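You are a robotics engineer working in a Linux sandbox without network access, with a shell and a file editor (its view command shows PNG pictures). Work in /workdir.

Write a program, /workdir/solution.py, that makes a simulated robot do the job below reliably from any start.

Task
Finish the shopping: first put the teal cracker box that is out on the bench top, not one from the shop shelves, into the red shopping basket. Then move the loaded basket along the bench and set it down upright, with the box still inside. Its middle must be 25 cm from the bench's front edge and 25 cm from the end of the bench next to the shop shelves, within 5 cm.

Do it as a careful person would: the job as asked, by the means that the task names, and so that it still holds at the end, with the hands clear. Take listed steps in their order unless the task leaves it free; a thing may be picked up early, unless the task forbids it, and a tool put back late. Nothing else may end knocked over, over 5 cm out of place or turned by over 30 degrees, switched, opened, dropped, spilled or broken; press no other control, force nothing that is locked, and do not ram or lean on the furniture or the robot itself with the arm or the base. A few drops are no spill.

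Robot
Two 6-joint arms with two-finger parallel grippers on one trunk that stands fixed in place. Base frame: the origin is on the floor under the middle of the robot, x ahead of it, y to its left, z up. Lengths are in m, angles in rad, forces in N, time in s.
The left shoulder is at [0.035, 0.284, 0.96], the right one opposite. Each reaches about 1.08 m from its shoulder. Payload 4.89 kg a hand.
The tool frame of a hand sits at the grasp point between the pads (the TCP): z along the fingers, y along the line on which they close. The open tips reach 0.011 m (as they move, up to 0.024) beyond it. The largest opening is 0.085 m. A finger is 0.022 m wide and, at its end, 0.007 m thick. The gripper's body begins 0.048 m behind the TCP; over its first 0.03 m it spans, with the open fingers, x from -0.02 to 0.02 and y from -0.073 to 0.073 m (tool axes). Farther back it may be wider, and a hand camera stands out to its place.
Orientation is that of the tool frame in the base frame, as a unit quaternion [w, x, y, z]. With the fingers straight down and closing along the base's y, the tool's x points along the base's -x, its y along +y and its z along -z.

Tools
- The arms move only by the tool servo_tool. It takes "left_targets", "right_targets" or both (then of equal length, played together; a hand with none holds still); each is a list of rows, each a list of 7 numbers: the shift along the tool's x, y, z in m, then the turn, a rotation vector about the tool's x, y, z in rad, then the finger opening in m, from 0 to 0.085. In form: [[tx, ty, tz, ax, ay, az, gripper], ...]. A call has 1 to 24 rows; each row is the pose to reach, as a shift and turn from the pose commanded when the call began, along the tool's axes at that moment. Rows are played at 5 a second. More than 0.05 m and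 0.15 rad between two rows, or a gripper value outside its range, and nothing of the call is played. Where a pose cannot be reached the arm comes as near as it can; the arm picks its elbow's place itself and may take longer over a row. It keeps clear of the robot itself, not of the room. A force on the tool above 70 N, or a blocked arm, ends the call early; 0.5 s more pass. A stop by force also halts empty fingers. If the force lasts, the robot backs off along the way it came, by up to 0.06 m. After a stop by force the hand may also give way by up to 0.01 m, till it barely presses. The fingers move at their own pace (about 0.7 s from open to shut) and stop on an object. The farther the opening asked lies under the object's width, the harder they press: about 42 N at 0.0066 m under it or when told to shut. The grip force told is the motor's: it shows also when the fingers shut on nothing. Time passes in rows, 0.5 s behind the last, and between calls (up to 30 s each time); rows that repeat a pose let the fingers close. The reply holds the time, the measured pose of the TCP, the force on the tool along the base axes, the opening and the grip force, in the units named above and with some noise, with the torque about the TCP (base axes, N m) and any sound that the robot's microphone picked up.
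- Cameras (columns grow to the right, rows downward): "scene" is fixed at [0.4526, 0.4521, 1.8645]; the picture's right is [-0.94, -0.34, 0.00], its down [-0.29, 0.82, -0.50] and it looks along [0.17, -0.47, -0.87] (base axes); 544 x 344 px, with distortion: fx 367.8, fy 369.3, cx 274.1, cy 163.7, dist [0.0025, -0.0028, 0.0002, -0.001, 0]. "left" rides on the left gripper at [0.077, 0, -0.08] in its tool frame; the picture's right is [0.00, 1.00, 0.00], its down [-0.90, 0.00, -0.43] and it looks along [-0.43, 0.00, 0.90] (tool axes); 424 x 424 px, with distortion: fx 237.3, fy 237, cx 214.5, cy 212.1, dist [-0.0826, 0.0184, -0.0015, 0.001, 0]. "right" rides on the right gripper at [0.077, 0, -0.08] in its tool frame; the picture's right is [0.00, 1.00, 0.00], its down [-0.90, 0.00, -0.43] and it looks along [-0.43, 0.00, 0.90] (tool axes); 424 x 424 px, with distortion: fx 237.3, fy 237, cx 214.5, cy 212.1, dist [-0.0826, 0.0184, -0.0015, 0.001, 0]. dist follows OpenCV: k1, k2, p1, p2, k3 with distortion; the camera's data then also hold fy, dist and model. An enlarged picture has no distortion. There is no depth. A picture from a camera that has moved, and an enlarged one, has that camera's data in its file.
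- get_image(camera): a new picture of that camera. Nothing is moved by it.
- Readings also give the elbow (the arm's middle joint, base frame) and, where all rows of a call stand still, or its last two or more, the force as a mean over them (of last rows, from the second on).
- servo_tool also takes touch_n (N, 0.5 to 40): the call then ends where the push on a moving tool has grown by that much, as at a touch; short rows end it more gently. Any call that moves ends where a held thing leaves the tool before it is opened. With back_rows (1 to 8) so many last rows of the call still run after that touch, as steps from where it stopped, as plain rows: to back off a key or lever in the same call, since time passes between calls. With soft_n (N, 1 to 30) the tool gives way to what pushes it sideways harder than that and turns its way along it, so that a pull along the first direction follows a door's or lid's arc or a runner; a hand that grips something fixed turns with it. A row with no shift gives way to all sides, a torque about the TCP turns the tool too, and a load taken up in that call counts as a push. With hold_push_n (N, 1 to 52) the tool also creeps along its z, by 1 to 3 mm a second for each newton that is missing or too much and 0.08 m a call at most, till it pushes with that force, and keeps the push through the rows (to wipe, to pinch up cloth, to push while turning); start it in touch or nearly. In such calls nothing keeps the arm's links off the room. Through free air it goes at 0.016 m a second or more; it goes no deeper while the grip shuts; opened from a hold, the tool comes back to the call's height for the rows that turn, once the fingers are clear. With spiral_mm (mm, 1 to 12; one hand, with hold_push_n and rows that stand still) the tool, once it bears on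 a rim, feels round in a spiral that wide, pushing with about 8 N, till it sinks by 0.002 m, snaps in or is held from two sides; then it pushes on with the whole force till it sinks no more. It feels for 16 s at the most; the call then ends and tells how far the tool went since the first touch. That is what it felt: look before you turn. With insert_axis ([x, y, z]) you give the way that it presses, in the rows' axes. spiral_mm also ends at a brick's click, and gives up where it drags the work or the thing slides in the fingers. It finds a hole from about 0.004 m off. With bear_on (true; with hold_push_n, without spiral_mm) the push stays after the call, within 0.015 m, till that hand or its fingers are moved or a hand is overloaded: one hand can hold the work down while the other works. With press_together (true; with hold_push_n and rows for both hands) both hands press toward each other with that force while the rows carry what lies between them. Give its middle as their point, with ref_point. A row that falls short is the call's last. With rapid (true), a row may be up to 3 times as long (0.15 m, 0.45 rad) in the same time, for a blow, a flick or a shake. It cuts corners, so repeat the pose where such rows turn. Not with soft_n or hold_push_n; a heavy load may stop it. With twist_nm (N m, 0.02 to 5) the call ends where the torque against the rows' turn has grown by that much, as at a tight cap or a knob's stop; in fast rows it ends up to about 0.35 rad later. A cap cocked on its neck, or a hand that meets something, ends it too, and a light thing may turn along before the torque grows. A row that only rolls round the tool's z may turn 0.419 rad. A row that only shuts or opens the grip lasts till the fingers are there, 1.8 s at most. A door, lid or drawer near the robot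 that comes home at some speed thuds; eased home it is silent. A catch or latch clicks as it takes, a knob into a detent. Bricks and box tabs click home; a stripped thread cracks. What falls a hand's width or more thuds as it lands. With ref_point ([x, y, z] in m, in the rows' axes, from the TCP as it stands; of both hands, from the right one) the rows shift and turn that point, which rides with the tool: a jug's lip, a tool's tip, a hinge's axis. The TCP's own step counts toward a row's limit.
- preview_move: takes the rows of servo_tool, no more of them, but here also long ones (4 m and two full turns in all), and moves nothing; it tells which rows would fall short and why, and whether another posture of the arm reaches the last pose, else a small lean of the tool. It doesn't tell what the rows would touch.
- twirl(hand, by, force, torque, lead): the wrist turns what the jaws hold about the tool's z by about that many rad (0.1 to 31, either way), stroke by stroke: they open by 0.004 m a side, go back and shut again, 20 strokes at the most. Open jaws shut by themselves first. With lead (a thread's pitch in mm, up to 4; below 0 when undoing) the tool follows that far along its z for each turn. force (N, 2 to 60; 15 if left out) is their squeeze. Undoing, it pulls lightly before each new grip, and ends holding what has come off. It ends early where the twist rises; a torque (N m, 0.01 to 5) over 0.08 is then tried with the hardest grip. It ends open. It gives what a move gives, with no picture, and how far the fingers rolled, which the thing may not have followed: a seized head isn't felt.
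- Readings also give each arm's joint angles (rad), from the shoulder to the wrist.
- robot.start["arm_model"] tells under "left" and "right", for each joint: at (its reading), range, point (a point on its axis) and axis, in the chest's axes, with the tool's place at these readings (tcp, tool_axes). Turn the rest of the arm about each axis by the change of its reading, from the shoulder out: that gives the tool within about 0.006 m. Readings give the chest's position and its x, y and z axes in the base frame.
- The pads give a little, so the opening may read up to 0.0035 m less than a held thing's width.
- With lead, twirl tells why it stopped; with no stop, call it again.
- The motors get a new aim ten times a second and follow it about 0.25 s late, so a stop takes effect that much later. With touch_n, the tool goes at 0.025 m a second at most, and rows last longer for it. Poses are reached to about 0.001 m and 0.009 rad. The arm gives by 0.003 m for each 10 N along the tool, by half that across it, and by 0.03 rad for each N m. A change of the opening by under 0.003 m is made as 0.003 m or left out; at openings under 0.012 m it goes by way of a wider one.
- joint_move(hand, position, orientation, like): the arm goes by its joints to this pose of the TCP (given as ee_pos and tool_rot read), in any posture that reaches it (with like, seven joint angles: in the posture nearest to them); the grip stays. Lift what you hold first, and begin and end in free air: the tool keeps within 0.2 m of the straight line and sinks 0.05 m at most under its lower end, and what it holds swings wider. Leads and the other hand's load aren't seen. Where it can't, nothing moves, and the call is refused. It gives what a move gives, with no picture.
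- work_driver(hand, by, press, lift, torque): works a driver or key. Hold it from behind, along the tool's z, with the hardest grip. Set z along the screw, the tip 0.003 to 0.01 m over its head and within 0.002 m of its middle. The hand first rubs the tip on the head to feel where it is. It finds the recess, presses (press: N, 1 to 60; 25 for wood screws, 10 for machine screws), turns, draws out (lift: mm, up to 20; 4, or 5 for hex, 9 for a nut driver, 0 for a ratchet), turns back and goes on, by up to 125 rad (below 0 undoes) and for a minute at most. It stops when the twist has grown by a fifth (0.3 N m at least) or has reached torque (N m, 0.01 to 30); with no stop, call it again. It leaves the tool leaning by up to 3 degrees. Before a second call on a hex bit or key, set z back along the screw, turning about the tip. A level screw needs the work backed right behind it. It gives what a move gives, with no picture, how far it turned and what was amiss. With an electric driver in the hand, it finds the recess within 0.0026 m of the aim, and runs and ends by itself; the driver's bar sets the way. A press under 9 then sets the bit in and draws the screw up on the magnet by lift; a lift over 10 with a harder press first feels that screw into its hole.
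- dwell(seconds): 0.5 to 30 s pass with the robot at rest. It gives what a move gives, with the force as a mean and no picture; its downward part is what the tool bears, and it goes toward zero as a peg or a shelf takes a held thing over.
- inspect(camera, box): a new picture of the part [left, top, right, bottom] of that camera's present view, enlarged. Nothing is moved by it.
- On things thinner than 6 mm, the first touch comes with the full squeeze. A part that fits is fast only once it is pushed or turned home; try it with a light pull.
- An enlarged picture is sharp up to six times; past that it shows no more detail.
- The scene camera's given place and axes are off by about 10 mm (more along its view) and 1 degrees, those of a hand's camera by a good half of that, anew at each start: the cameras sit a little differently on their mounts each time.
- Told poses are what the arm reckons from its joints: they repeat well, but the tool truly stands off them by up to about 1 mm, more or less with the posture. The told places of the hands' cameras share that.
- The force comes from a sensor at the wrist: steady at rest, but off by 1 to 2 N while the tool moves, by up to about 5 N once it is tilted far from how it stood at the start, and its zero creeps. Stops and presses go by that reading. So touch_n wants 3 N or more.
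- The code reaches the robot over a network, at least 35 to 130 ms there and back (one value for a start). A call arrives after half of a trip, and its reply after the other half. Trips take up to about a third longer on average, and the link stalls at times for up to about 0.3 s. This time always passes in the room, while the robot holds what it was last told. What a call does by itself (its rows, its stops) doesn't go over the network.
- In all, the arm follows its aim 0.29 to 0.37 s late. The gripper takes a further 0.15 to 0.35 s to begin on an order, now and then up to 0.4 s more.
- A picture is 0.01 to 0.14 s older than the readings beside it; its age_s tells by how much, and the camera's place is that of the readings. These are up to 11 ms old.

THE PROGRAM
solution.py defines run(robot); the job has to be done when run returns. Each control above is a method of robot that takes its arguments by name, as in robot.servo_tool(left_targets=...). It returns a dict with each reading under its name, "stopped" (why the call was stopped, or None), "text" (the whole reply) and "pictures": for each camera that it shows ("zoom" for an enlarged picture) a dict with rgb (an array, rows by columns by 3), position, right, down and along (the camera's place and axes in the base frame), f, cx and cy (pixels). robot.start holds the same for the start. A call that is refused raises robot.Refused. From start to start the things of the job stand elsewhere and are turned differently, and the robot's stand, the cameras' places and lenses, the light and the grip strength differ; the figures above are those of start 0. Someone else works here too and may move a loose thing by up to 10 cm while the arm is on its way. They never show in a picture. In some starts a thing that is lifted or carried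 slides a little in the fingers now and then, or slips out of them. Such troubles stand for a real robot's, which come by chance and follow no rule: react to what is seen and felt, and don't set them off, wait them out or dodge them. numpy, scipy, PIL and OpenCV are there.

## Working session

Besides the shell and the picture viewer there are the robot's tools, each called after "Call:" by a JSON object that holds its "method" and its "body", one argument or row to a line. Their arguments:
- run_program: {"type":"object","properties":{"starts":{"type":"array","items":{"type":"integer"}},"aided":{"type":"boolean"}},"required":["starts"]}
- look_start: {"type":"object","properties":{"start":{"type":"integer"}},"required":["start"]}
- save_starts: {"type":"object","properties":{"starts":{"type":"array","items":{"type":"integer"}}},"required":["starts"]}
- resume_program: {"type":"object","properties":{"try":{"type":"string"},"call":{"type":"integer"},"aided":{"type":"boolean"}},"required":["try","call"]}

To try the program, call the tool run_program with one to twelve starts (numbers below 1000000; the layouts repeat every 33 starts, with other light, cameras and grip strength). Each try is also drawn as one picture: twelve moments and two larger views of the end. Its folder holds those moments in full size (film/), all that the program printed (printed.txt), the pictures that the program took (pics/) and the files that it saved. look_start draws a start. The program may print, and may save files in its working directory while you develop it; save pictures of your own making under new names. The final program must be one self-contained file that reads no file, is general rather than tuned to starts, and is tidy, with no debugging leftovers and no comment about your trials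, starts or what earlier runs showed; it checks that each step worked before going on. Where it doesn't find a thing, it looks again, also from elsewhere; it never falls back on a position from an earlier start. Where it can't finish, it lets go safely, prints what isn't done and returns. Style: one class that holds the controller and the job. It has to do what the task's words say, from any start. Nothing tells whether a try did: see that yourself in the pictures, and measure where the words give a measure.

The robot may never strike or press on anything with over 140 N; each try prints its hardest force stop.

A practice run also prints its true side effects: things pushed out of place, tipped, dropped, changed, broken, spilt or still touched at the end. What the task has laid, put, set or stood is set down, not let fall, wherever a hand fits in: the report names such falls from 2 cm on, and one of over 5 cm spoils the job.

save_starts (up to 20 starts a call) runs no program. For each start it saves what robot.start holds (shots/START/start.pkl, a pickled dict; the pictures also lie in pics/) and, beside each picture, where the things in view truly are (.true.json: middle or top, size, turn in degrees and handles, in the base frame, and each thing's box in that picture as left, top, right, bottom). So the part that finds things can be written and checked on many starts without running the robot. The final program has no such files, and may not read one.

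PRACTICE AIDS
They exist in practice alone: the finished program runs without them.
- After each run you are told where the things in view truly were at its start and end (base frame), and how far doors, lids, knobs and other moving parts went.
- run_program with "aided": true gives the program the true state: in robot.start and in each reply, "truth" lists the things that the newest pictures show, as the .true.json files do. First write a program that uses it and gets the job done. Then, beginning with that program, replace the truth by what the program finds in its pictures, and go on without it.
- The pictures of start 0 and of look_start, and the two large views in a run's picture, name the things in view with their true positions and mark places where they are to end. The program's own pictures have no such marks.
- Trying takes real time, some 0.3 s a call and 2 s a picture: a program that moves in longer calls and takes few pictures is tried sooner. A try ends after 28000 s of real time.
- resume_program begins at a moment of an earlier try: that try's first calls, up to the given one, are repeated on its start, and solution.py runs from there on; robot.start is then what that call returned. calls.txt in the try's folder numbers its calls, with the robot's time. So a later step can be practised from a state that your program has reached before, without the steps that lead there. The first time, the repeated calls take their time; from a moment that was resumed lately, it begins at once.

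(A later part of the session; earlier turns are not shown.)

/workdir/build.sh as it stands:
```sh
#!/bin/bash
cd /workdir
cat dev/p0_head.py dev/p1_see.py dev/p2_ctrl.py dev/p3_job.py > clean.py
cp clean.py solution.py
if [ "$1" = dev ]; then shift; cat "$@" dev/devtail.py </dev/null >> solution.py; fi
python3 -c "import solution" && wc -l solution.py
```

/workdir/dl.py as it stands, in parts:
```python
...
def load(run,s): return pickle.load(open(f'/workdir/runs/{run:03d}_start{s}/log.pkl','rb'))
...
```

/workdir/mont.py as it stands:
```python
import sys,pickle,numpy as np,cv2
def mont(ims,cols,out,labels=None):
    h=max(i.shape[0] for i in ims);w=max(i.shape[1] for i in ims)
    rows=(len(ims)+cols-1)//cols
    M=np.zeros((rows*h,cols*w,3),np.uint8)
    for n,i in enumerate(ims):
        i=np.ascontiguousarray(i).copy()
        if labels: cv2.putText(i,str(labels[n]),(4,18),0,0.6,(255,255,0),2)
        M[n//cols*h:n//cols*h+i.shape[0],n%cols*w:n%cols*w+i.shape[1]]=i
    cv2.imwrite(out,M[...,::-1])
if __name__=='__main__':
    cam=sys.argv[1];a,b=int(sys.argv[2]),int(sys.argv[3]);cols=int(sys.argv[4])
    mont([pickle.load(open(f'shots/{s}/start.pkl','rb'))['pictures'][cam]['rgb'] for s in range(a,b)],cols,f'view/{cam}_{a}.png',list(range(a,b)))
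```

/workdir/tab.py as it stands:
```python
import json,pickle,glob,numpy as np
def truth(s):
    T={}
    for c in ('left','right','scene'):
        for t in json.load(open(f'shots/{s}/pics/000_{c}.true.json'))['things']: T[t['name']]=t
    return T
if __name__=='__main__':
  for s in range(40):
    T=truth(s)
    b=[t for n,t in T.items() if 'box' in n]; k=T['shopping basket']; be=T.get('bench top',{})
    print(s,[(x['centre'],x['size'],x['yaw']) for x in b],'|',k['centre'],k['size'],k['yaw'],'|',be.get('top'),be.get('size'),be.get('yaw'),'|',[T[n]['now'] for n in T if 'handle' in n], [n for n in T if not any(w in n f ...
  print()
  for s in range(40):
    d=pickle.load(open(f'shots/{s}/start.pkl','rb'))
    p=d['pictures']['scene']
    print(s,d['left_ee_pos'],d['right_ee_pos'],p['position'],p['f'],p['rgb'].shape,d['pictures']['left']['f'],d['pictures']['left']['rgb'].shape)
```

```bash
cd /workdir; cat calls.py; grep -n "" runs/018_start2/calls.txt | sed -n 60,100p | cut -c1-160; cat runs/018_start2/printed.txt
```

```text
from dl import *
L=load(int(sys.argv[1]),int(sys.argv[2])); a,b=int(sys.argv[3]),int(sys.argv[4]); C=L['calls']
for i in range(a,min(b,len(C))):
    c=C[i]; r=c['reading']
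    if c['name']=='get_image': continue
    aim=C[i+1]['aim'] if i+1<len(C) else c['aim']
    o=f"{i+1:3d} {r['time']:6.1f} {[n for n in c['by'] if n not in ('g','play','sweep','line','call')][-1][:9]:9s}"
    for h in HANDS:
        w,x,y,z=r[h+'_tool_rot']; M=frame(r[h+'_ee_pos'],Rotation.from_quat([x,y,z,w]).as_rotvec()); d=apart(M,aim[h])
        F=r.get(h+'_mean force',r[h+'_force'])
        o+=f" {h[0]}{'*' if h+'_targets' in c['args'] else ' '}z{M[2,3]:.4f} e{d[0]*1e3:4.1f} {d[1]:.3f} F{F[0]:5.1f}{F[1]:5.1f}{F[2]:5.1f} w{r[h+'_gripper_width']*1e3:4.1f}"
    T=c['truth']
    print(o,'bx',T[BX]['centre'][2],T[BX].get('tilt'),'bs',T[BS]['centre'][2],T[BS].get('tilt'),(r.get('stopped') or '')[8:30]) if BX in T else print(o,(r.get('stopped') or '')[8:60])
60:60 133.0 s servo_tool
61:61 133.1 s get_image
62:62 135.6 s servo_tool
63:63 135.6 s get_image
64:64 142.8 s servo_tool
65:65 142.8 s get_image
66:66 144.0 s servo_tool
67:67 145.2 s dwell
68:68 152.8 s servo_tool
69:69 152.8 s get_image
70:70 155.5 s servo_tool
71:71 157.9 s servo_tool
72:72 157.9 s get_image
73:73 161.7 s servo_tool
74:74 161.8 s get_image
75:75 163.1 s servo_tool
76:76 163.2 s get_image
77:77 174.8 s servo_tool
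78:78 175.9 s dwell
79:79 177.9 s servo_tool
80:80 179.1 s dwell
81:81 180.0 s servo_tool
82:82 181.1 s dwell
83:83 183.1 s servo_tool
84:84 185.6 s servo_tool
85:85 190.8 s servo_tool
86:86 192.1 s servo_tool
87:87 192.2 s get_image
88:88 194.3 s servo_tool
89:89 194.4 s get_image
90:90 205.8 s servo_tool
91:91 209.1 s servo_tool
92:92 209.2 s get_image
93:93 209.3 s get_image
94:94 210.5 s dwell
95:95 214.9 s servo_tool
96:96 214.9 s get_image
97:97 215.0 s get_image
98:98 217.3 s servo_tool
99:99 219.2 s servo_tool
100:100 224.8 s servo_tool
test drop at -0.04
Setback: test drop.
Setback: the box did not get down to the basket's floor in the fingers.
Done: the box is in the basket, which stands 1.6 cm from its mark.
```

```bash
cd /workdir; cat tplan.py; time python3 tplan.py
```

```text
import sys,time,pickle
exec(open('clean.py').read())
from tab import truth
class Rb: pass
TOPS={15:[.861,-.325],17:[.861,-.325],23:[.861,-.275],24:[.911,-.375]}
def setup(s,rng=None):
    r=Rb(); r.start=pickle.load(open(f'shots/{s}/start.pkl','rb')); S=Shopper(r); T=truth(s)
    b=T.get('bench top',{'top':TOPS.get(s)})['top']
    S.corner=np.array([b[0]-.401,b[1]+.975,.86])
    k=T['shopping basket'];S.basket=level(*k['centre'][:2],.86,np.radians(k['yaw']))
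    k=T['butter cracker box'];S.box=level(*k['centre'],np.radians(k['yaw']))
    return S
def one(s):
    S=setup(s);t=time.time()
    try:
        o=f"c {S.corner[:2].round(2)} "
        grip,way=S.plan_box_grip();lift,c1=S.plan_lift(grip);ac,dn,c2=S.plan_drop(lift[-1],grip)
        t1=time.time()-t
        rel=lambda P:(np.linalg.inv(S.basket)@P)[:2,3].round(2)
        o+=f"lean {np.degrees(np.arccos(-grip[2,2])):.0f} draw {np.linalg.norm(lift[-1][:2,3]-lift[0][:2,3]):.2f} c {c1:.2f} {c2:.2f} down {rel(dn)} turn {np.degrees(np.unwrap(yaw_of(ac))[-1]-yaw_of(ac[0])):.0f} t {t1:.1f}"
        w=S.watch_pose(way)
        S.box=dn;t=time.time();g,turn=S.plan_carry(S.corner+GOAL)
        B=S.carry_path(S.corner+GOAL,turn,np.linspace(0,1,9))
        o+=f" | turn {np.degrees(turn):.0f} "+' '.join(f"{h[0]} {np.degrees(np.arccos(-g[h][2,2])):.0f} sp {joints_for(S.limb[h],B@g[h])[1].min():.3f}" for h in HANDS)+f" t {time.time()-t:.1f}"
        return f"{s} {o}"
    except Trouble as e: return f"{s} {o} {e}"
if __name__=='__main__':
    from multiprocessing import Pool
    for o in Pool(2).map(one,range(33)): print(o)
0 c [0.46 0.6 ] lean 45 draw 0.00 c 0.00 0.15 down [-0.  0.] turn 30 t 0.5 | turn 0 l 8 sp 0.113 r 17 sp 0.089 t 1.0
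1 c [0.46 0.7 ] lean 15 draw 0.00 c 0.00 0.37 down [0.   0.01] turn 60 t 0.4 | turn 0 l 8 sp 0.125 r 36 sp 0.085 t 2.3
2 c [0.51 0.7 ] lean 25 draw 0.00 c 0.00 0.16 down [ 0. -0.] turn -30 t 0.4 | turn 15 l 8 sp 0.109 r 43 sp 0.063 t 2.9
3 c [0.41 0.65] lean 25 draw 0.00 c 0.00 0.25 down [0. 0.] turn -15 t 0.5 | turn 0 l 8 sp 0.148 r 26 sp 0.071 t 1.0
4 c [0.46 0.7 ] lean 35 draw 0.00 c 0.00 0.29 down [0. 0.] turn 0 t 0.5 | turn 0 l 8 sp 0.112 r 26 sp 0.047 t 2.0
5 c [0.51 0.7 ] lean 45 draw 0.00 c 0.14 0.54 down [0. 0.] turn 45 t 0.6 | turn 0 l 17 sp 0.121 r 43 sp 0.018 t 3.4
6 c [0.46 0.65] lean 15 draw 0.00 c 0.00 0.13 down [0. 0.] turn -15 t 0.3 | turn 15 l 8 sp 0.077 r 17 sp 0.077 t 1.6
7 c [0.41 0.7 ] lean 35 draw 0.00 c 0.00 0.22 down [-0.  0.] turn 30 t 0.5 | turn 0 l 8 sp 0.127 r 26 sp 0.079 t 0.9
8 c [0.51 0.65] lean 35 draw 0.17 c 1.03 0.61 down [ 0. -0.] turn -30 t 0.3 | turn 0 l 8 sp 0.088 r 43 sp 0.033 t 3.7
9 c [0.51 0.7 ] lean 45 draw 0.00 c 0.27 0.54 down [0. 0.] turn 60 t 0.6 | turn 15 l 17 sp 0.082 r 36 sp 0.067 t 2.3
10 c [0.51 0.7 ] lean 25 draw 0.00 c 0.00 0.16 down [0. 0.] turn -30 t 0.4 | turn 15 l 8 sp 0.097 r 43 sp 0.061 t 2.6
11 c [0.46 0.65] lean 15 draw 0.00 c 0.00 0.24 down [0. 0.] turn 60 t 0.2 | turn 0 l 8 sp 0.055 r 17 sp 0.079 t 1.9
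12 c [0.41 0.65] lean 15 draw 0.00 c 0.00 0.04 down [-0.  0.] turn -15 t 0.3 | turn 0 l 8 sp 0.157 r 17 sp 0.101 t 0.3
13 c [0.51 0.65] lean 35 draw 0.22 c 0.88 0.34 down [0. 0.] turn -90 t 0.4 | turn 15 l 26 sp 0.098 r 26 sp 0.076 t 2.4
14 c [0.46 0.65] lean 35 draw 0.00 c 0.00 0.23 down [0. 0.] turn 15 t 0.6 | turn 0 l 8 sp 0.107 r 36 sp 0.070 t 1.6
15 c [0.46 0.65] lean 35 draw 0.00 c 0.00 0.28 down [0. 0.] turn 60 t 0.3 | turn 0 l 8 sp 0.110 r 36 sp 0.079 t 1.3
16 c [0.46 0.6 ] lean 15 draw 0.00 c 0.13 0.24 down [0. 0.] turn 15 t 0.2 | turn 30 l 26 sp 0.069 r 17 sp 0.088 t 2.6
17 c [0.46 0.65] lean 25 draw 0.00 c 0.00 0.13 down [0. 0.] turn 15 t 0.3 | turn 15 l 8 sp 0.089 r 26 sp 0.080 t 1.7
18 c [0.51 0.65] lean 35 draw 0.00 c 0.00 0.46 down [0. 0.] turn -15 t 0.6 | turn 0 l 8 sp 0.113 r 36 sp 0.061 t 1.8
19 c [0.51 0.6 ] lean 25 draw 0.00 c 0.00 0.21 down [0. 0.] turn 30 t 0.4 | turn 15 l 26 sp 0.068 r 26 sp 0.100 t 2.7
20 c [0.46 0.65] lean 25 draw 0.00 c 0.00 0.23 down [-0.  0.] turn -30 t 0.6 | turn 0 l 8 sp 0.085 r 17 sp 0.078 t 1.7
21 c [0.41 0.6 ] lean 15 draw 0.00 c 0.10 0.05 down [ 0. -0.] turn -45 t 0.4 | turn 0 l 8 sp 0.149 r 8 sp 0.095 t 0.4
22 c [0.51 0.65] lean 35 draw 0.17 c 0.68 0.71 down [0. 0.] turn -30 t 0.6 | turn 0 l 17 sp 0.095 r 36 sp 0.067 t 1.8
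23 c [0.46 0.7 ] lean 15 draw 0.00 c 0.08 0.95 down [ 0. -0.] turn 15 t 0.3 | turn 0 l 8 sp 0.066 r 26 sp 0.075 t 2.7
24 c [0.51 0.6 ] lean 15 draw 0.00 c 0.00 0.20 down [ 0. -0.] turn 0 t 0.5 | turn 0 l 8 sp 0.097 r 36 sp 0.061 t 2.3
25 c [0.46 0.65] lean 35 draw 0.00 c 0.23 0.33 down [-0.  0.] turn 75 t 0.4 | turn 0 l 17 sp 0.121 r 26 sp 0.079 t 1.1
26 c [0.46 0.65] lean 15 draw 0.00 c 0.00 0.21 down [-0.  0.] turn 15 t 0.5 | turn 0 l 8 sp 0.082 r 17 sp 0.078 t 1.8
27 c [0.46 0.6 ] lean 15 draw 0.00 c 0.00 0.25 down [ 0. -0.] turn 45 t 0.4 | turn 0 l 8 sp 0.090 r 17 sp 0.116 t 1.0
28 c [0.51 0.65] lean 35 draw 0.00 c 0.00 0.44 down [-0.  0.] turn -30 t 0.6 | turn 0 l 26 sp 0.094 r 26 sp 0.076 t 2.4
29 c [0.46 0.6 ] lean 15 draw 0.00 c 0.00 0.00 down [0. 0.] turn 0 t 0.3 | turn 0 l 8 sp 0.093 r 17 sp 0.116 t 0.8
30 c [0.41 0.65] lean 0 draw 0.00 c 0.00 0.12 down [0. 0.] turn 0 t 0.2 | turn 0 l 8 sp 0.123 r 17 sp 0.112 t 0.3
31 c [0.51 0.65] lean 15 draw 0.00 c 0.00 0.29 down [0. 0.] turn -15 t 0.5 | turn 15 l 8 sp 0.079 r 43 sp 0.060 t 3.2
32 c [0.41 0.65] lean 25 draw 0.00 c 0.00 0.23 down [0. 0.] turn 30 t 0.4 | turn 0 l 8 sp 0.146 r 17 sp 0.105 t 0.3
real	0m42.577s
user	1m12.494s
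sys	0m6.508s
```

```bash
cd /workdir; python3 calls.py 18 2 44 60; python3 - <<'E'
from dl import *
L=load(18,2)
for i,c in enumerate(L['calls'][44:60],45):
    r=c['reading']
    if r.get('stopped'): print(i,r['text'][:1500]); print(np.round(c['args']['right_targets'],3))
    T=c['truth']
    print(i,{k:(v['centre'],v['yaw'],v.get('tilt')) for k,v in T.items() if 'basket' in k or 'butter' in k or 'handle' in k})
E
```

```text
 45   95.4 upward_fo l z1.3711 e 0.1 0.004 F  0.1  1.3  2.0 w85.3 r z1.1345 e 0.8 0.003 F  0.4 -0.3  0.1 w85.3 bx 0.927 90 bs 0.975 0 
 46  103.0 reach_for l*z1.3712 e 0.2 0.004 F -0.2  0.9  2.1 w85.3 r*z0.9653 e 0.6 0.003 F  0.4 -0.1  0.1 w85.3 bx 0.927 90 bs 0.975 0 
 48  105.6 set_finge l*z1.3712 e 0.2 0.004 F  0.1  1.3  1.9 w85.3 r*z0.9663 e 1.4 0.003 F -0.1 -0.3  1.5 w52.4 bx 0.927 90 bs 0.975 0 
 49  108.1 set_finge l*z1.3712 e 0.2 0.004 F  0.1  1.3  1.9 w85.3 r*z0.9666 e 1.7 0.003 F -0.1 -0.3  3.9 w51.3 bx 0.927 90 bs 0.975 0 
 51  112.0 bring     l*z1.3711 e 0.2 0.004 F  0.1  1.4  1.9 w85.3 r*z1.2401 e 0.2 0.004 F -0.1 -0.4 -4.5 w50.3 bx 1.157 93 bs 0.975 0 
 53  114.2 bring     l*z1.3711 e 0.2 0.004 F -0.2  1.5  2.0 w85.3 r*z1.2397 e 0.6 0.003 F -0.1 -0.2 -4.0 w50.3 bx 1.156 93 bs 0.975 0 
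 55  121.3 stand_box l*z1.3711 e 0.0 0.000 F  0.0  1.1  1.7 w85.3 r*z1.0919 e 0.0 0.000 F  0.0 -0.3  0.1 w43.9 bx 0.927 90 bs 0.975 0 in row 8 (right hand):
 56  122.5 upward_fo l z1.3711 e 0.1 0.000 F -0.1  1.4  1.8 w85.3 r z1.0917 e 0.2 0.000 F -0.1 -0.5  0.3 w47.3 bx 0.927 90 bs 0.975 0 
 57  124.4 set_finge l*z1.3712 e 0.2 0.000 F -0.1  1.4  1.8 w85.3 r*z1.0917 e 0.2 0.000 F -0.1 -0.5  0.3 w85.3 bx 0.927 90 bs 0.975 0 
 58  126.1 let_go    l*z1.3711 e 0.1 0.000 F -0.1  1.4  1.6 w85.3 r*z1.1791 e 0.5 0.003 F  0.2 -0.5 -0.3 w85.3 bx 0.927 90 bs 0.975 0 
 59  131.1 travel    l*z1.3711 e 0.1 0.000 F  0.1  1.3  2.0 w85.3 r*z1.3295 e 1.1 0.004 F  0.0 -0.2 -0.2 w85.3 bx 0.927 90 bs 0.975 0 
 60  133.0 travel    l*z1.3735 e 0.3 0.005 F  0.9  1.3  2.0 w85.3 r*z1.3295 e 1.0 0.006 F -0.1 -0.3  0.0 w85.3 bx 0.927 90 bs 0.975 0 Traceback (most recent call last):
  File "<stdin>", line 7, in <module>
KeyError: 'yaw'
```

```bash
cd /workdir; ./build.sh dev; cat showsay.sh; cat dl.py
```

```text
1033 solution.py
#!/bin/bash
# showsay.sh RUN N starts...
r=$1; n=$2; shift; shift
for s in "$@"; do echo "== $s"; head -$n runs/${r}_start$s/say.txt | sed -e 's/[][(),]//g' | cut -c1-200; done
import pickle,glob,os,sys,time
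exec(open('/workdir/clean.py').read())
from mont import mont
from tab import truth as shot_truth
BX,BS='butter cracker box','shopping basket'
def load(run,s): return pickle.load(open(f'/workdir/runs/{run:03d}_start{s}/log.pkl','rb'))
def runs(*rs):
    for r in rs:
        for d in sorted(glob.glob(f'/workdir/runs/{r:03d}_start*'),key=lambda d:int(d.split('start')[1])):
            if os.path.exists(d+'/log.pkl'): yield r,int(d.split('start')[1])
def tpose(t):
    return level(t['centre'][0], t['centre'][1], t['centre'][2] if 'box' in t['name'] else BENCH_Z, np.radians(t['yaw']))
class Rb:
    def get_image(self,camera): return {'pictures':{camera:self.pic}}
def shopper(L,e):
    r=Rb(); r.start=L['start']; r.pic=e['pic']; S=Shopper(r)
    S.aim=dict(e['aim']); S.grip=e['grip']; S.box=e['box']; S.basket=e['basket']; S.mount[e['hand']]=e['mount']; S.reading=e['reading']; S.corner=L['corner']
    S.box_shape=[b for b in BOXES if b.size==e['size']][0]
    return S
def getview(L,i):
    e=L['log'][i]; return shopper(L,e).look(e['hand'])
def err(p,t):
    d=(p[:2,3]-t[:2,3])*1e3; a=(np.degrees(yaw_of(p)-yaw_of(t))+90)%180-90
    return np.array([*d,a])
def draw(v,items=()):
    im=np.clip(v.rgb,0,255).astype(np.uint8).copy(); im[~v.free]//=2
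    for thing,pose,col in items:
        for w,pts in thing.parts:
            cv2.polylines(im,[cv2.convexHull(np.int32(np.clip(pixels(v.eye,v.matrix,placed(pose,pts)),-8000,8000)*16))],True,col,1,cv2.LINE_AA,4)
    return im
def cmask(v,c): return np.uint8(255*np.dstack([coloured(v,c)]*3))
def save(ims,cols,name='view/m.png'):
    h,w=ims[0].shape[:2]; rows=-(-len(ims)//cols); out=np.zeros((rows*h,cols*w,3),np.uint8)
    for k,im in enumerate(ims): out[k//cols*h:k//cols*h+h,k%cols*w:k%cols*w+w]=im
    cv2.imwrite('/workdir/'+name,out[...,::-1])
```

Call:
{"method": "run_program", "body": {
  "starts": [1039,1042,1043,1044,1045,1047,1048,1050,1051,1053,1054,1057],
  "aided": true
}}

```text
start 1039: the program ran to its end; ended at 260 s after 110 calls; force stops 0; side effects: none; picture: runs/019_start1039/film.png
truly, at the start (base frame, m): butter cracker box middle [0.656, -0.529, 0.966], turned 162.0 degrees; shopping basket middle [0.748, -0.087, 0.975], turned -177.0 degrees; bench top top [0.861, -0.375, 0.86], turned -90.0 degrees; shopping basket right handle middle [0.586, -0.097, 1.095], turned to 90.0 degrees (shut 90.0, open -12.0)
truly, at the end (base frame, m): butter cracker box middle [0.787, -0.49, 0.901], turned -99.0 degrees; shopping basket middle [0.748, -0.087, 0.975], turned -177.0 degrees; bench top top [0.861, -0.375, 0.86], turned -90.0 degrees; flap middle [0.591, -0.655, 1.04], turned to -0.0 degrees (shut 0.0, open 170.0)
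truly, parts that move: shopping basket right handle turns from 90 (shut) to -12 (open) degrees: 90 at the start, 90 to 90 on the way, 90 at the end; flap turns from 0 (shut) to 170 (open) degrees: -0 at the start, -0 to -0 on the way, -0 at the end; shopping basket left handle turns from 90 (shut) to -12 (open) degrees: 90 at the start, 90 to 90 on the way, 90 at the end; ink pad lid turns from 0 (shut) to 180 (open) degrees: -0 at the start, -0 to -0 on the way, -0 at the end; clear key slides from 0 (shut) to 3 (open) mm: -0 at the start, -0 to -0 on the way, -0 at the end; no sale key slides from 0 (shut) to 3 (open) mm: -0 at the start, -0 to -0 on the way, -0 at the end; void key slides from 0 (shut) to 3 (open) mm: -0 at the start, -0 to -0 on the way, -0 at the end; total key slides from 0 (shut) to 3 (open) mm: -0 at the start, -0 to -0 on the way, -0 at the end
Setback: the load slipped out of the fingers.
Setback: the load slipped out of the fingers.
Setback: the box lies flat and is too wide for the fingers.
Setback: the box lies flat and is too wide for the fingers.
Setback: the box lies flat and is too wide for the fingers.
Setback: the box lies flat and is too wide for the fingers.
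Not done: the box is not in the basket, and the basket is not at its place.

start 1042: the program ran to its end; ended at 364 s after 157 calls; force stops 0; side effects: butter on the floor; picture: runs/019_start1042/film.png
truly, at the start (base frame, m): butter cracker box middle [0.663, -0.406, 0.966], turned -167.0 degrees; shopping basket middle [0.775, -0.112, 0.975], turned -165.0 degrees; bench top top [0.911, -0.375, 0.86], turned -90.0 degrees; shopping basket right handle middle [0.619, -0.154, 1.094], turned to 90.0 degrees (shut 90.0, open -12.0)
truly, at the end (base frame, m): butter cracker box middle [-0.202, -0.496, 0.063], turned 116.0 degrees; shopping basket middle [0.775, -0.112, 0.975], turned -165.0 degrees; bench top top [0.911, -0.375, 0.86], turned -90.0 degrees; flap middle [0.641, -0.655, 1.04], turned to -0.0 degrees (shut 0.0, open 170.0); shopping basket right handle middle [0.619, -0.154, 1.094], turned to 90.0 degrees (shut 90.0, open -12.0)
truly, parts that move: shopping basket right handle turns from 90 (shut) to -12 (open) degrees: 90 at the start, 90 to 90 on the way, 90 at the end; flap turns from 0 (shut) to 170 (open) degrees: -0 at the start, -0 to -0 on the way, -0 at the end; shopping basket left handle turns from 90 (shut) to -12 (open) degrees: 90 at the start, 90 to 90 on the way, 90 at the end; ink pad lid turns from 0 (shut) to 180 (open) degrees: -0 at the start, -0 to -0 on the way, -0 at the end; void key slides from 0 (shut) to 3 (open) mm: -0 at the start, -0 to -0 on the way, -0 at the end; clear key slides from 0 (shut) to 3 (open) mm: -0 at the start, -0 to -0 on the way, -0 at the end; no sale key slides from 0 (shut) to 3 (open) mm: -0 at the start, -0 to -0 on the way, -0 at the end; total key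 slides from 0 (shut) to 3 (open) mm: -0 at the start, -0 to -0 on the way, -0 at the end
Setback: the load slipped out of the fingers.
Setback: the box was not found.
Setback: the box was not found.
Setback: the box was not found.
Setback: the box was not found.
Not done: the box is not in the basket, and the basket is not at its place.

start 1043: the program ran to its end; ended at 248 s after 116 calls; force stops 0; side effects: none; picture: runs/019_start1043/film.png
truly, at the start (base frame, m): butter cracker box middle [0.547, -0.453, 0.966], turned -89.0 degrees; shopping basket middle [0.701, 0.084, 0.975], turned -163.0 degrees; bench top top [0.861, -0.325, 0.86], turned -90.0 degrees; shopping basket right handle middle [0.547, 0.035, 1.094], turned to 90.0 degrees (shut 90.0, open -12.0)
truly, at the end (base frame, m): butter cracker box middle [0.706, 0.401, 0.927], turned 162.0 degrees; shopping basket middle [0.714, 0.401, 0.975], turned -169.0 degrees; bench top top [0.861, -0.325, 0.86], turned -90.0 degrees; shopping basket right handle middle [0.555, 0.368, 1.094], turned to 90.0 degrees (shut 90.0, open -12.0); flap middle [0.591, -0.605, 1.04], turned to -0.0 degrees (shut 0.0, open 170.0)
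truly, parts that move: shopping basket right handle turns from 90 (shut) to -12 (open) degrees: 90 at the start, 90 to 90 on the way, 90 at the end; flap turns from 0 (shut) to 170 (open) degrees: -0 at the start, -0 to -0 on the way, -0 at the end; shopping basket left handle turns from 90 (shut) to -12 (open) degrees: 90 at the start, 90 to 90 on the way, 90 at the end; ink pad lid turns from 0 (shut) to 180 (open) degrees: -0 at the start, -0 to -0 on the way, -0 at the end; cash drawer slides from 0 (shut) to 270 (open) mm: 0 at the start, 0 to 0 on the way, 0 at the end; cash key slides from 0 (shut) to 3 (open) mm: -0 at the start, -0 to -0 on the way, -0 at the end; total key slides from 0 (shut) to 3 (open) mm: -0 at the start, -0 to -0 on the way, -0 at the end; void key slides from 0 (shut) to 3 (open) mm: -0 at the start, -0 to -0 on the way, -0 at the end
Setback: the load slipped out of the fingers.
Done: the box is in the basket, which stands 0.2 cm from its mark.

start 1044: the program ran to its end; ended at 147 s after 71 calls; force stops 0; side effects: none; picture: runs/019_start1044/film.png
truly, at the start (base frame, m): butter cracker box middle [0.466, -0.576, 0.966], turned 97.0 degrees; shopping basket middle [0.579, -0.016, 0.975], turned -87.0 degrees; bench top top [0.811, -0.375, 0.86], turned -90.0 degrees; shopping basket left handle middle [0.57, 0.145, 1.094], turned to 90.0 degrees (shut 90.0, open -12.0); shopping basket right handle middle [0.59, -0.178, 1.094], turned to 90.0 degrees (shut 90.0, open -12.0)
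truly, at the end (base frame, m): butter cracker box middle [0.658, 0.323, 0.97], turned 51.0 degrees; shopping basket middle [0.652, 0.322, 0.975], turned -87.0 degrees; bench top top [0.811, -0.375, 0.86], turned -90.0 degrees; shopping basket left handle middle [0.645, 0.484, 1.094], turned to 90.0 degrees (shut 90.0, open -12.0); flap middle [0.541, -0.655, 1.04], turned to -0.0 degrees (shut 0.0, open 170.0); shopping basket right handle middle [0.662, 0.161, 1.094], turned to 90.0 degrees (shut 90.0, open -12.0)
truly, parts that move: shopping basket left handle turns from 90 (shut) to -12 (open) degrees: 90 at the start, 90 to 90 on the way, 90 at the end; shopping basket right handle turns from 90 (shut) to -12 (open) degrees: 90 at the start, 90 to 90 on the way, 90 at the end; flap turns from 0 (shut) to 170 (open) degrees: -0 at the start, -0 to -0 on the way, -0 at the end; ink pad lid turns from 0 (shut) to 180 (open) degrees: -0 at the start, -0 to -0 on the way, -0 at the end; cash drawer slides from 0 (shut) to 270 (open) mm: 0 at the start, 0 to 0 on the way, 0 at the end; front case flap turns from 0 (shut) to 150 (open) degrees: -0 at the start, -0 to -0 on the way, -0 at the end; right case flap turns from 0 (shut) to 150 (open) degrees: -0 at the start, -0 to -0 on the way, -0 at the end; top bench drawer unit drawer slides from 0 (shut) to 495 (open) mm: 0 at the start, 0 to 0 on the way, 0 at the end
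Done: the box is in the basket, which stands 1.9 cm from its mark.

start 1045: the program ran to its end; ended at 162 s after 70 calls; force stops 0; side effects: none; picture: runs/019_start1045/film.png
truly, at the start (base frame, m): butter cracker box middle [0.785, -0.254, 0.966], turned 96.0 degrees; shopping basket middle [0.742, 0.166, 0.975], turned 74.0 degrees; bench top top [0.911, -0.325, 0.86], turned -90.0 degrees; shopping basket right handle middle [0.785, 0.322, 1.094], turned to 90.0 degrees (shut 90.0, open -12.0); shopping basket left handle middle [0.697, 0.01, 1.094], turned to 90.0 degrees (shut 90.0, open -12.0)
truly, at the end (base frame, m): butter cracker box middle [0.761, 0.393, 0.97], turned 65.0 degrees; shopping basket middle [0.766, 0.392, 0.975], turned 74.0 degrees; bench top top [0.911, -0.325, 0.86], turned -90.0 degrees; flap middle [0.641, -0.605, 1.04], turned to -0.0 degrees (shut 0.0, open 170.0); shopping basket left handle middle [0.721, 0.236, 1.094], turned to 90.0 degrees (shut 90.0, open -12.0)
truly, parts that move: shopping basket right handle turns from 90 (shut) to -12 (open) degrees: 90 at the start, 90 to 90 on the way, 90 at the end; shopping basket left handle turns from 90 (shut) to -12 (open) degrees: 90 at the start, 90 to 90 on the way, 90 at the end; flap turns from 0 (shut) to 170 (open) degrees: -0 at the start, -0 to -0 on the way, -0 at the end; clear key slides from 0 (shut) to 3 (open) mm: -0 at the start, -0 to -0 on the way, -0 at the end; void key slides from 0 (shut) to 3 (open) mm: -0 at the start, -0 to -0 on the way, -0 at the end; no sale key slides from 0 (shut) to 3 (open) mm: -0 at the start, -0 to -0 on the way, -0 at the end; total key slides from 0 (shut) to 3 (open) mm: -0 at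 the start, -0 to -0 on the way, -0 at the end; ink pad lid turns from 0 (shut) to 180 (open) degrees: -0 at the start, -0 to -0 on the way, -0 at the end
Done: the box is in the basket, which stands 0.2 cm from its mark.

start 1047: the program ran to its end; ended at 169 s after 74 calls; force stops 0; side effects: none; picture: runs/019_start1047/film.png
truly, at the start (base frame, m): butter cracker box middle [0.628, -0.307, 0.966], turned -131.0 degrees; shopping basket middle [0.694, -0.019, 0.975], turned 176.0 degrees; bench top top [0.911, -0.375, 0.86], turned -90.0 degrees; shopping basket right handle middle [0.533, -0.008, 1.094], turned to 90.0 degrees (shut 90.0, open -12.0)
truly, at the end (base frame, m): butter cracker box middle [0.761, 0.343, 0.97], turned -131.0 degrees; shopping basket middle [0.758, 0.346, 0.975], turned 176.0 degrees; bench top top [0.911, -0.375, 0.86], turned -90.0 degrees; shopping basket right handle middle [0.596, 0.358, 1.094], turned to 90.0 degrees (shut 90.0, open -12.0); flap middle [0.641, -0.655, 1.04], turned to -0.0 degrees (shut 0.0, open 170.0)
truly, parts that move: shopping basket right handle turns from 90 (shut) to -12 (open) degrees: 90 at the start, 90 to 90 on the way, 90 at the end; flap turns from 0 (shut) to 170 (open) degrees: -0 at the start, -0 to -0 on the way, -0 at the end; shopping basket left handle turns from 90 (shut) to -12 (open) degrees: 90 at the start, 90 to 90 on the way, 90 at the end; cash drawer slides from 0 (shut) to 270 (open) mm: 0 at the start, 0 to 0 on the way, 0 at the end; ink pad lid turns from 0 (shut) to 180 (open) degrees: -0 at the start, -0 to -0 on the way, -0 at the end; void key slides from 0 (shut) to 3 (open) mm: -0 at the start, -0 to -0 on the way, -0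 at the end; clear key slides from 0 (shut) to 3 (open) mm: -0 at the start, -0 to -0 on the way, -0 at the end; no sale key slides from 0 (shut) to 3 (open) mm: -0 at the start, -0 to -0 on the way, -0 at the end
Done: the box is in the basket, which stands 0.7 cm from its mark.

start 1048: the program ran to its end; ended at 210 s after 105 calls; force stops 0; side effects: none; picture: runs/019_start1048/film.png
truly, at the start (base frame, m): butter cracker box middle [0.497, -0.592, 0.966], turned -82.0 degrees; shopping basket middle [0.756, 0.079, 0.975], turned -107.0 degrees; bench top top [0.861, -0.325, 0.86], turned -90.0 degrees; shopping basket right handle middle [0.71, -0.076, 1.094], turned to 90.0 degrees (shut 90.0, open -12.0)
truly, at the end (base frame, m): butter cracker box middle [0.721, 0.403, 0.97], turned -3.0 degrees; shopping basket middle [0.722, 0.397, 0.975], turned -108.0 degrees; bench top top [0.861, -0.325, 0.86], turned -90.0 degrees; flap middle [0.591, -0.605, 1.04], turned to -0.0 degrees (shut 0.0, open 170.0); shopping basket right handle middle [0.675, 0.243, 1.094], turned to 90.0 degrees (shut 90.0, open -12.0); shopping basket left handle middle [0.772, 0.551, 1.094], turned to 90.0 degrees (shut 90.0, open -12.0)
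truly, parts that move: shopping basket right handle turns from 90 (shut) to -12 (open) degrees: 90 at the start, 90 to 90 on the way, 90 at the end; shopping basket left handle turns from 90 (shut) to -12 (open) degrees: 90 at the start, 90 to 90 on the way, 90 at the end; flap turns from 0 (shut) to 170 (open) degrees: -0 at the start, -0 to -0 on the way, -0 at the end; ink pad lid turns from 0 (shut) to 180 (open) degrees: -0 at the start, -0 to -0 on the way, -0 at the end; bench scale tare button slides from 0 (shut) to 2 (open) mm: -0 at the start, -0 to -0 on the way, -0 at the end; cash drawer slides from 0 (shut) to 270 (open) mm: 0 at the start, 0 to 0 on the way, 0 at the end; cash key slides from 0 (shut) to 3 (open) mm: -0 at the start, -0 to -0 on the way, -0 at the end; total key slides from 0 (shut) to 3 (open) mm: -0 at the start, -0 to -0 on the way, -0 at the end
Setback: the load slipped out of the fingers.
Done: the box is in the basket, which stands 0.3 cm from its mark.

start 1050: the program ran to its end; ended at 155 s after 74 calls; force stops 0; side effects: none; picture: runs/019_start1050/film.png
truly, at the start (base frame, m): butter cracker box middle [0.576, -0.5, 0.966], turned 175.0 degrees; shopping basket middle [0.694, -0.064, 0.975], turned 89.0 degrees; bench top top [0.861, -0.375, 0.86], turned -90.0 degrees; shopping basket left handle middle [0.689, -0.226, 1.094], turned to 90.0 degrees (shut 90.0, open -12.0); shopping basket right handle middle [0.697, 0.098, 1.094], turned to 90.0 degrees (shut 90.0, open -12.0)
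truly, at the end (base frame, m): butter cracker box middle [0.715, 0.352, 0.97], turned -140.0 degrees; shopping basket middle [0.717, 0.349, 0.975], turned 89.0 degrees; bench top top [0.861, -0.375, 0.86], turned -90.0 degrees; shopping basket right handle middle [0.719, 0.511, 1.094], turned to 90.0 degrees (shut 90.0, open -12.0); flap middle [0.591, -0.655, 1.04], turned to -0.0 degrees (shut 0.0, open 170.0); shopping basket left handle middle [0.712, 0.187, 1.094], turned to 90.0 degrees (shut 90.0, open -12.0)
truly, parts that move: shopping basket left handle turns from 90 (shut) to -12 (open) degrees: 90 at the start, 90 to 90 on the way, 90 at the end; shopping basket right handle turns from 90 (shut) to -12 (open) degrees: 90 at the start, 90 to 90 on the way, 90 at the end; flap turns from 0 (shut) to 170 (open) degrees: -0 at the start, -0 to -0 on the way, -0 at the end; ink pad lid turns from 0 (shut) to 180 (open) degrees: -0 at the start, -0 to -0 on the way, -0 at the end; cash key slides from 0 (shut) to 3 (open) mm: -0 at the start, -0 to -0 on the way, -0 at the end; total key slides from 0 (shut) to 3 (open) mm: -0 at the start, -0 to -0 on the way, -0 at the end; no sale key slides from 0 (shut) to 3 (open) mm: -0 at the start, -0 to -0 on the way, -0 at the end; cash drawer slides from 0 (shut) to 270 (open) mm: 0 at the start, 0 to 0 on the way, 0 at the end
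Done: the box is in the basket, which stands 0.2 cm from its mark.

start 1051: the program ran to its end; ended at 201 s after 81 calls; force stops 0; side effects: none; picture: runs/019_start1051/film.png
truly, at the start (base frame, m): butter cracker box middle [0.664, -0.289, 0.966], turned 80.0 degrees; shopping basket middle [0.794, 0.064, 0.975], turned 78.0 degrees
truly, at the end (base frame, m): butter cracker box middle [0.802, -0.315, 0.888], turned 79.0 degrees; shopping basket middle [0.794, 0.064, 0.975], turned 78.0 degrees; flap middle [0.641, -0.605, 1.04], turned to -0.0 degrees (shut 0.0, open 170.0)
truly, parts that move: shopping basket right handle turns from 90 (shut) to -12 (open) degrees: 90 at the start, 90 to 90 on the way, 90 at the end; shopping basket left handle turns from 90 (shut) to -12 (open) degrees: 90 at the start, 90 to 90 on the way, 90 at the end; flap turns from 0 (shut) to 170 (open) degrees: -0 at the start, -0 to -0 on the way, -0 at the end; ink pad lid turns from 0 (shut) to 180 (open) degrees: -0 at the start, -0 to -0 on the way, -0 at the end; clear key slides from 0 (shut) to 3 (open) mm: -0 at the start, -0 to -0 on the way, -0 at the end; no sale key slides from 0 (shut) to 3 (open) mm: -0 at the start, -0 to -0 on the way, -0 at the end; void key slides from 0 (shut) to 3 (open) mm: -0 at the start, -0 to -0 on the way, -0 at the end; total key slides from 0 (shut) to 3 (open) mm: -0 at the start, -0 to -0 on the way, -0 at the end
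Setback: the load slipped out of the fingers.
Setback: the box lies flat and is too wide for the fingers.
Setback: the box lies flat and is too wide for the fingers.
Setback: the box lies flat and is too wide for the fingers.
Setback: the box lies flat and is too wide for the fingers.
Not done: the box is not in the basket, and the basket is not at its place.

start 1053: the program ran to its end; ended at 146 s after 70 calls; force stops 0; side effects: none; picture: runs/019_start1053/film.png
truly, at the start (base frame, m): butter cracker box middle [0.575, -0.439, 0.966], turned 149.0 degrees; shopping basket middle [0.552, -0.034, 0.975], turned 89.0 degrees; bench top top [0.811, -0.325, 0.86], turned -90.0 degrees; shopping basket right handle middle [0.555, 0.128, 1.094], turned to 90.0 degrees (shut 90.0, open -12.0); shopping basket left handle middle [0.547, -0.196, 1.094], turned to 90.0 degrees (shut 90.0, open -12.0)
truly, at the end (base frame, m): butter cracker box middle [0.668, 0.394, 0.97], turned 149.0 degrees; shopping basket middle [0.667, 0.391, 0.975], turned 89.0 degrees; bench top top [0.811, -0.325, 0.86], turned -90.0 degrees; flap middle [0.541, -0.605, 1.04], turned to -0.0 degrees (shut 0.0, open 170.0); shopping basket right handle middle [0.669, 0.553, 1.094], turned to 90.0 degrees (shut 90.0, open -12.0); shopping basket left handle middle [0.662, 0.229, 1.094], turned to 90.0 degrees (shut 90.0, open -12.0); cocoa cookie box middle [0.541, -0.605, 0.95], turned -90.0 degrees
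truly, parts that move: shopping basket right handle turns from 90 (shut) to -12 (open) degrees: 90 at the start, 90 to 90 on the way, 90 at the end; shopping basket left handle turns from 90 (shut) to -12 (open) degrees: 90 at the start, 90 to 90 on the way, 90 at the end; flap turns from 0 (shut) to 170 (open) degrees: -0 at the start, -0 to -0 on the way, -0 at the end; ink pad lid turns from 0 (shut) to 180 (open) degrees: -0 at the start, -0 to -0 on the way, -0 at the end; clear key slides from 0 (shut) to 3 (open) mm: -0 at the start, -0 to -0 on the way, -0 at the end; void key slides from 0 (shut) to 3 (open) mm: -0 at the start, -0 to -0 on the way, -0 at the end; no sale key slides from 0 (shut) to 3 (open) mm: -0 at the start, -0 to -0 on the way, -0 at the end; total key slides from 0 (shut) to 3 (open) mm: -0 at the start, -0 to -0 on the way, -0 at the end
Done: the box is in the basket, which stands 0.4 cm from its mark.

start 1054: the program ran to its end; ended at 179 s after 83 calls; force stops 0; side effects: none; picture: runs/019_start1054/film.png
truly, at the start (base frame, m): butter cracker box middle [0.558, -0.312, 0.966], turned 32.0 degrees; shopping basket middle [0.684, 0.019, 0.975], turned -8.0 degrees; bench top top [0.911, -0.325, 0.86], turned -90.0 degrees; shopping basket left handle middle [0.524, 0.044, 1.094], turned to 90.0 degrees (shut 90.0, open -12.0)
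truly, at the end (base frame, m): butter cracker box middle [0.765, 0.416, 0.97], turned 78.0 degrees; shopping basket middle [0.763, 0.413, 0.975], turned 7.0 degrees; bench top top [0.911, -0.325, 0.86], turned -90.0 degrees; shopping basket left handle middle [0.602, 0.394, 1.094], turned to 90.0 degrees (shut 90.0, open -12.0); flap middle [0.641, -0.605, 1.04], turned to -0.0 degrees (shut 0.0, open 170.0)
truly, parts that move: shopping basket left handle turns from 90 (shut) to -12 (open) degrees: 90 at the start, 90 to 90 on the way, 90 at the end; flap turns from 0 (shut) to 170 (open) degrees: -0 at the start, -0 to -0 on the way, -0 at the end; shopping basket right handle turns from 90 (shut) to -12 (open) degrees: 90 at the start, 90 to 90 on the way, 90 at the end; cash drawer slides from 0 (shut) to 270 (open) mm: 0 at the start, 0 to 0 on the way, 0 at the end; ink pad lid turns from 0 (shut) to 180 (open) degrees: -0 at the start, -0 to -0 on the way, -0 at the end; front case flap turns from 0 (shut) to 150 (open) degrees: -0 at the start, -0 to -0 on the way, -0 at the end; right case flap turns from 0 (shut) to 150 (open) degrees: -0 at the start, -0 to -0 on the way, -0 at the end; flap turns from 0 (shut) to 170 (open) degrees: -0 at the start, -0 to -0 on the way, -0 at the end
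Done: the box is in the basket, which stands 1.9 cm from its mark.

start 1057: the program ran to its end; ended at 152 s after 70 calls; force stops 0; side effects: none; picture: runs/019_start1057/film.png
truly, at the start (base frame, m): butter cracker box middle [0.512, -0.372, 0.966], turned 153.0 degrees; shopping basket middle [0.609, 0.066, 0.975], turned -73.0 degrees; bench top top [0.861, -0.275, 0.86], turned -90.0 degrees; shopping basket left handle middle [0.564, 0.221, 1.094], turned to 90.0 degrees (shut 90.0, open -12.0); shopping basket right handle middle [0.656, -0.089, 1.094], turned to 90.0 degrees (shut 90.0, open -12.0)
truly, at the end (base frame, m): butter cracker box middle [0.718, 0.446, 0.97], turned -147.0 degrees; shopping basket middle [0.709, 0.444, 0.975], turned -73.0 degrees; bench top top [0.861, -0.275, 0.86], turned -90.0 degrees; flap middle [0.591, -0.555, 1.04], turned to -0.0 degrees (shut 0.0, open 170.0); shopping basket left handle middle [0.664, 0.599, 1.094], turned to 90.0 degrees (shut 90.0, open -12.0); shopping basket right handle middle [0.757, 0.29, 1.094], turned to 90.0 degrees (shut 90.0, open -12.0); cocoa cookie box middle [0.591, -0.555, 0.95], turned -90.0 degrees
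truly, parts that move: shopping basket left handle turns from 90 (shut) to -12 (open) degrees: 90 at the start, 90 to 90 on the way, 90 at the end; shopping basket right handle turns from 90 (shut) to -12 (open) degrees: 90 at the start, 90 to 90 on the way, 90 at the end; flap turns from 0 (shut) to 170 (open) degrees: -0 at the start, -0 to -0 on the way, -0 at the end; ink pad lid turns from 0 (shut) to 180 (open) degrees: -0 at the start, -0 to -0 on the way, -0 at the end; cash drawer slides from 0 (shut) to 270 (open) mm: 0 at the start, 0 to 0 on the way, 0 at the end; front case flap turns from 0 (shut) to 150 (open) degrees: -0 at the start, -0 to -0 on the way, -0 at the end; void key slides from 0 (shut) to 3 (open) mm: -0 at the start, -0 to -0 on the way, -0 at the end; clear key slides from 0 (shut) to 3 (open) mm: -0 at the start, -0 to -0 on the way, -0 at the end
Done: the box is in the basket, which stands 0.4 cm from its mark.
```

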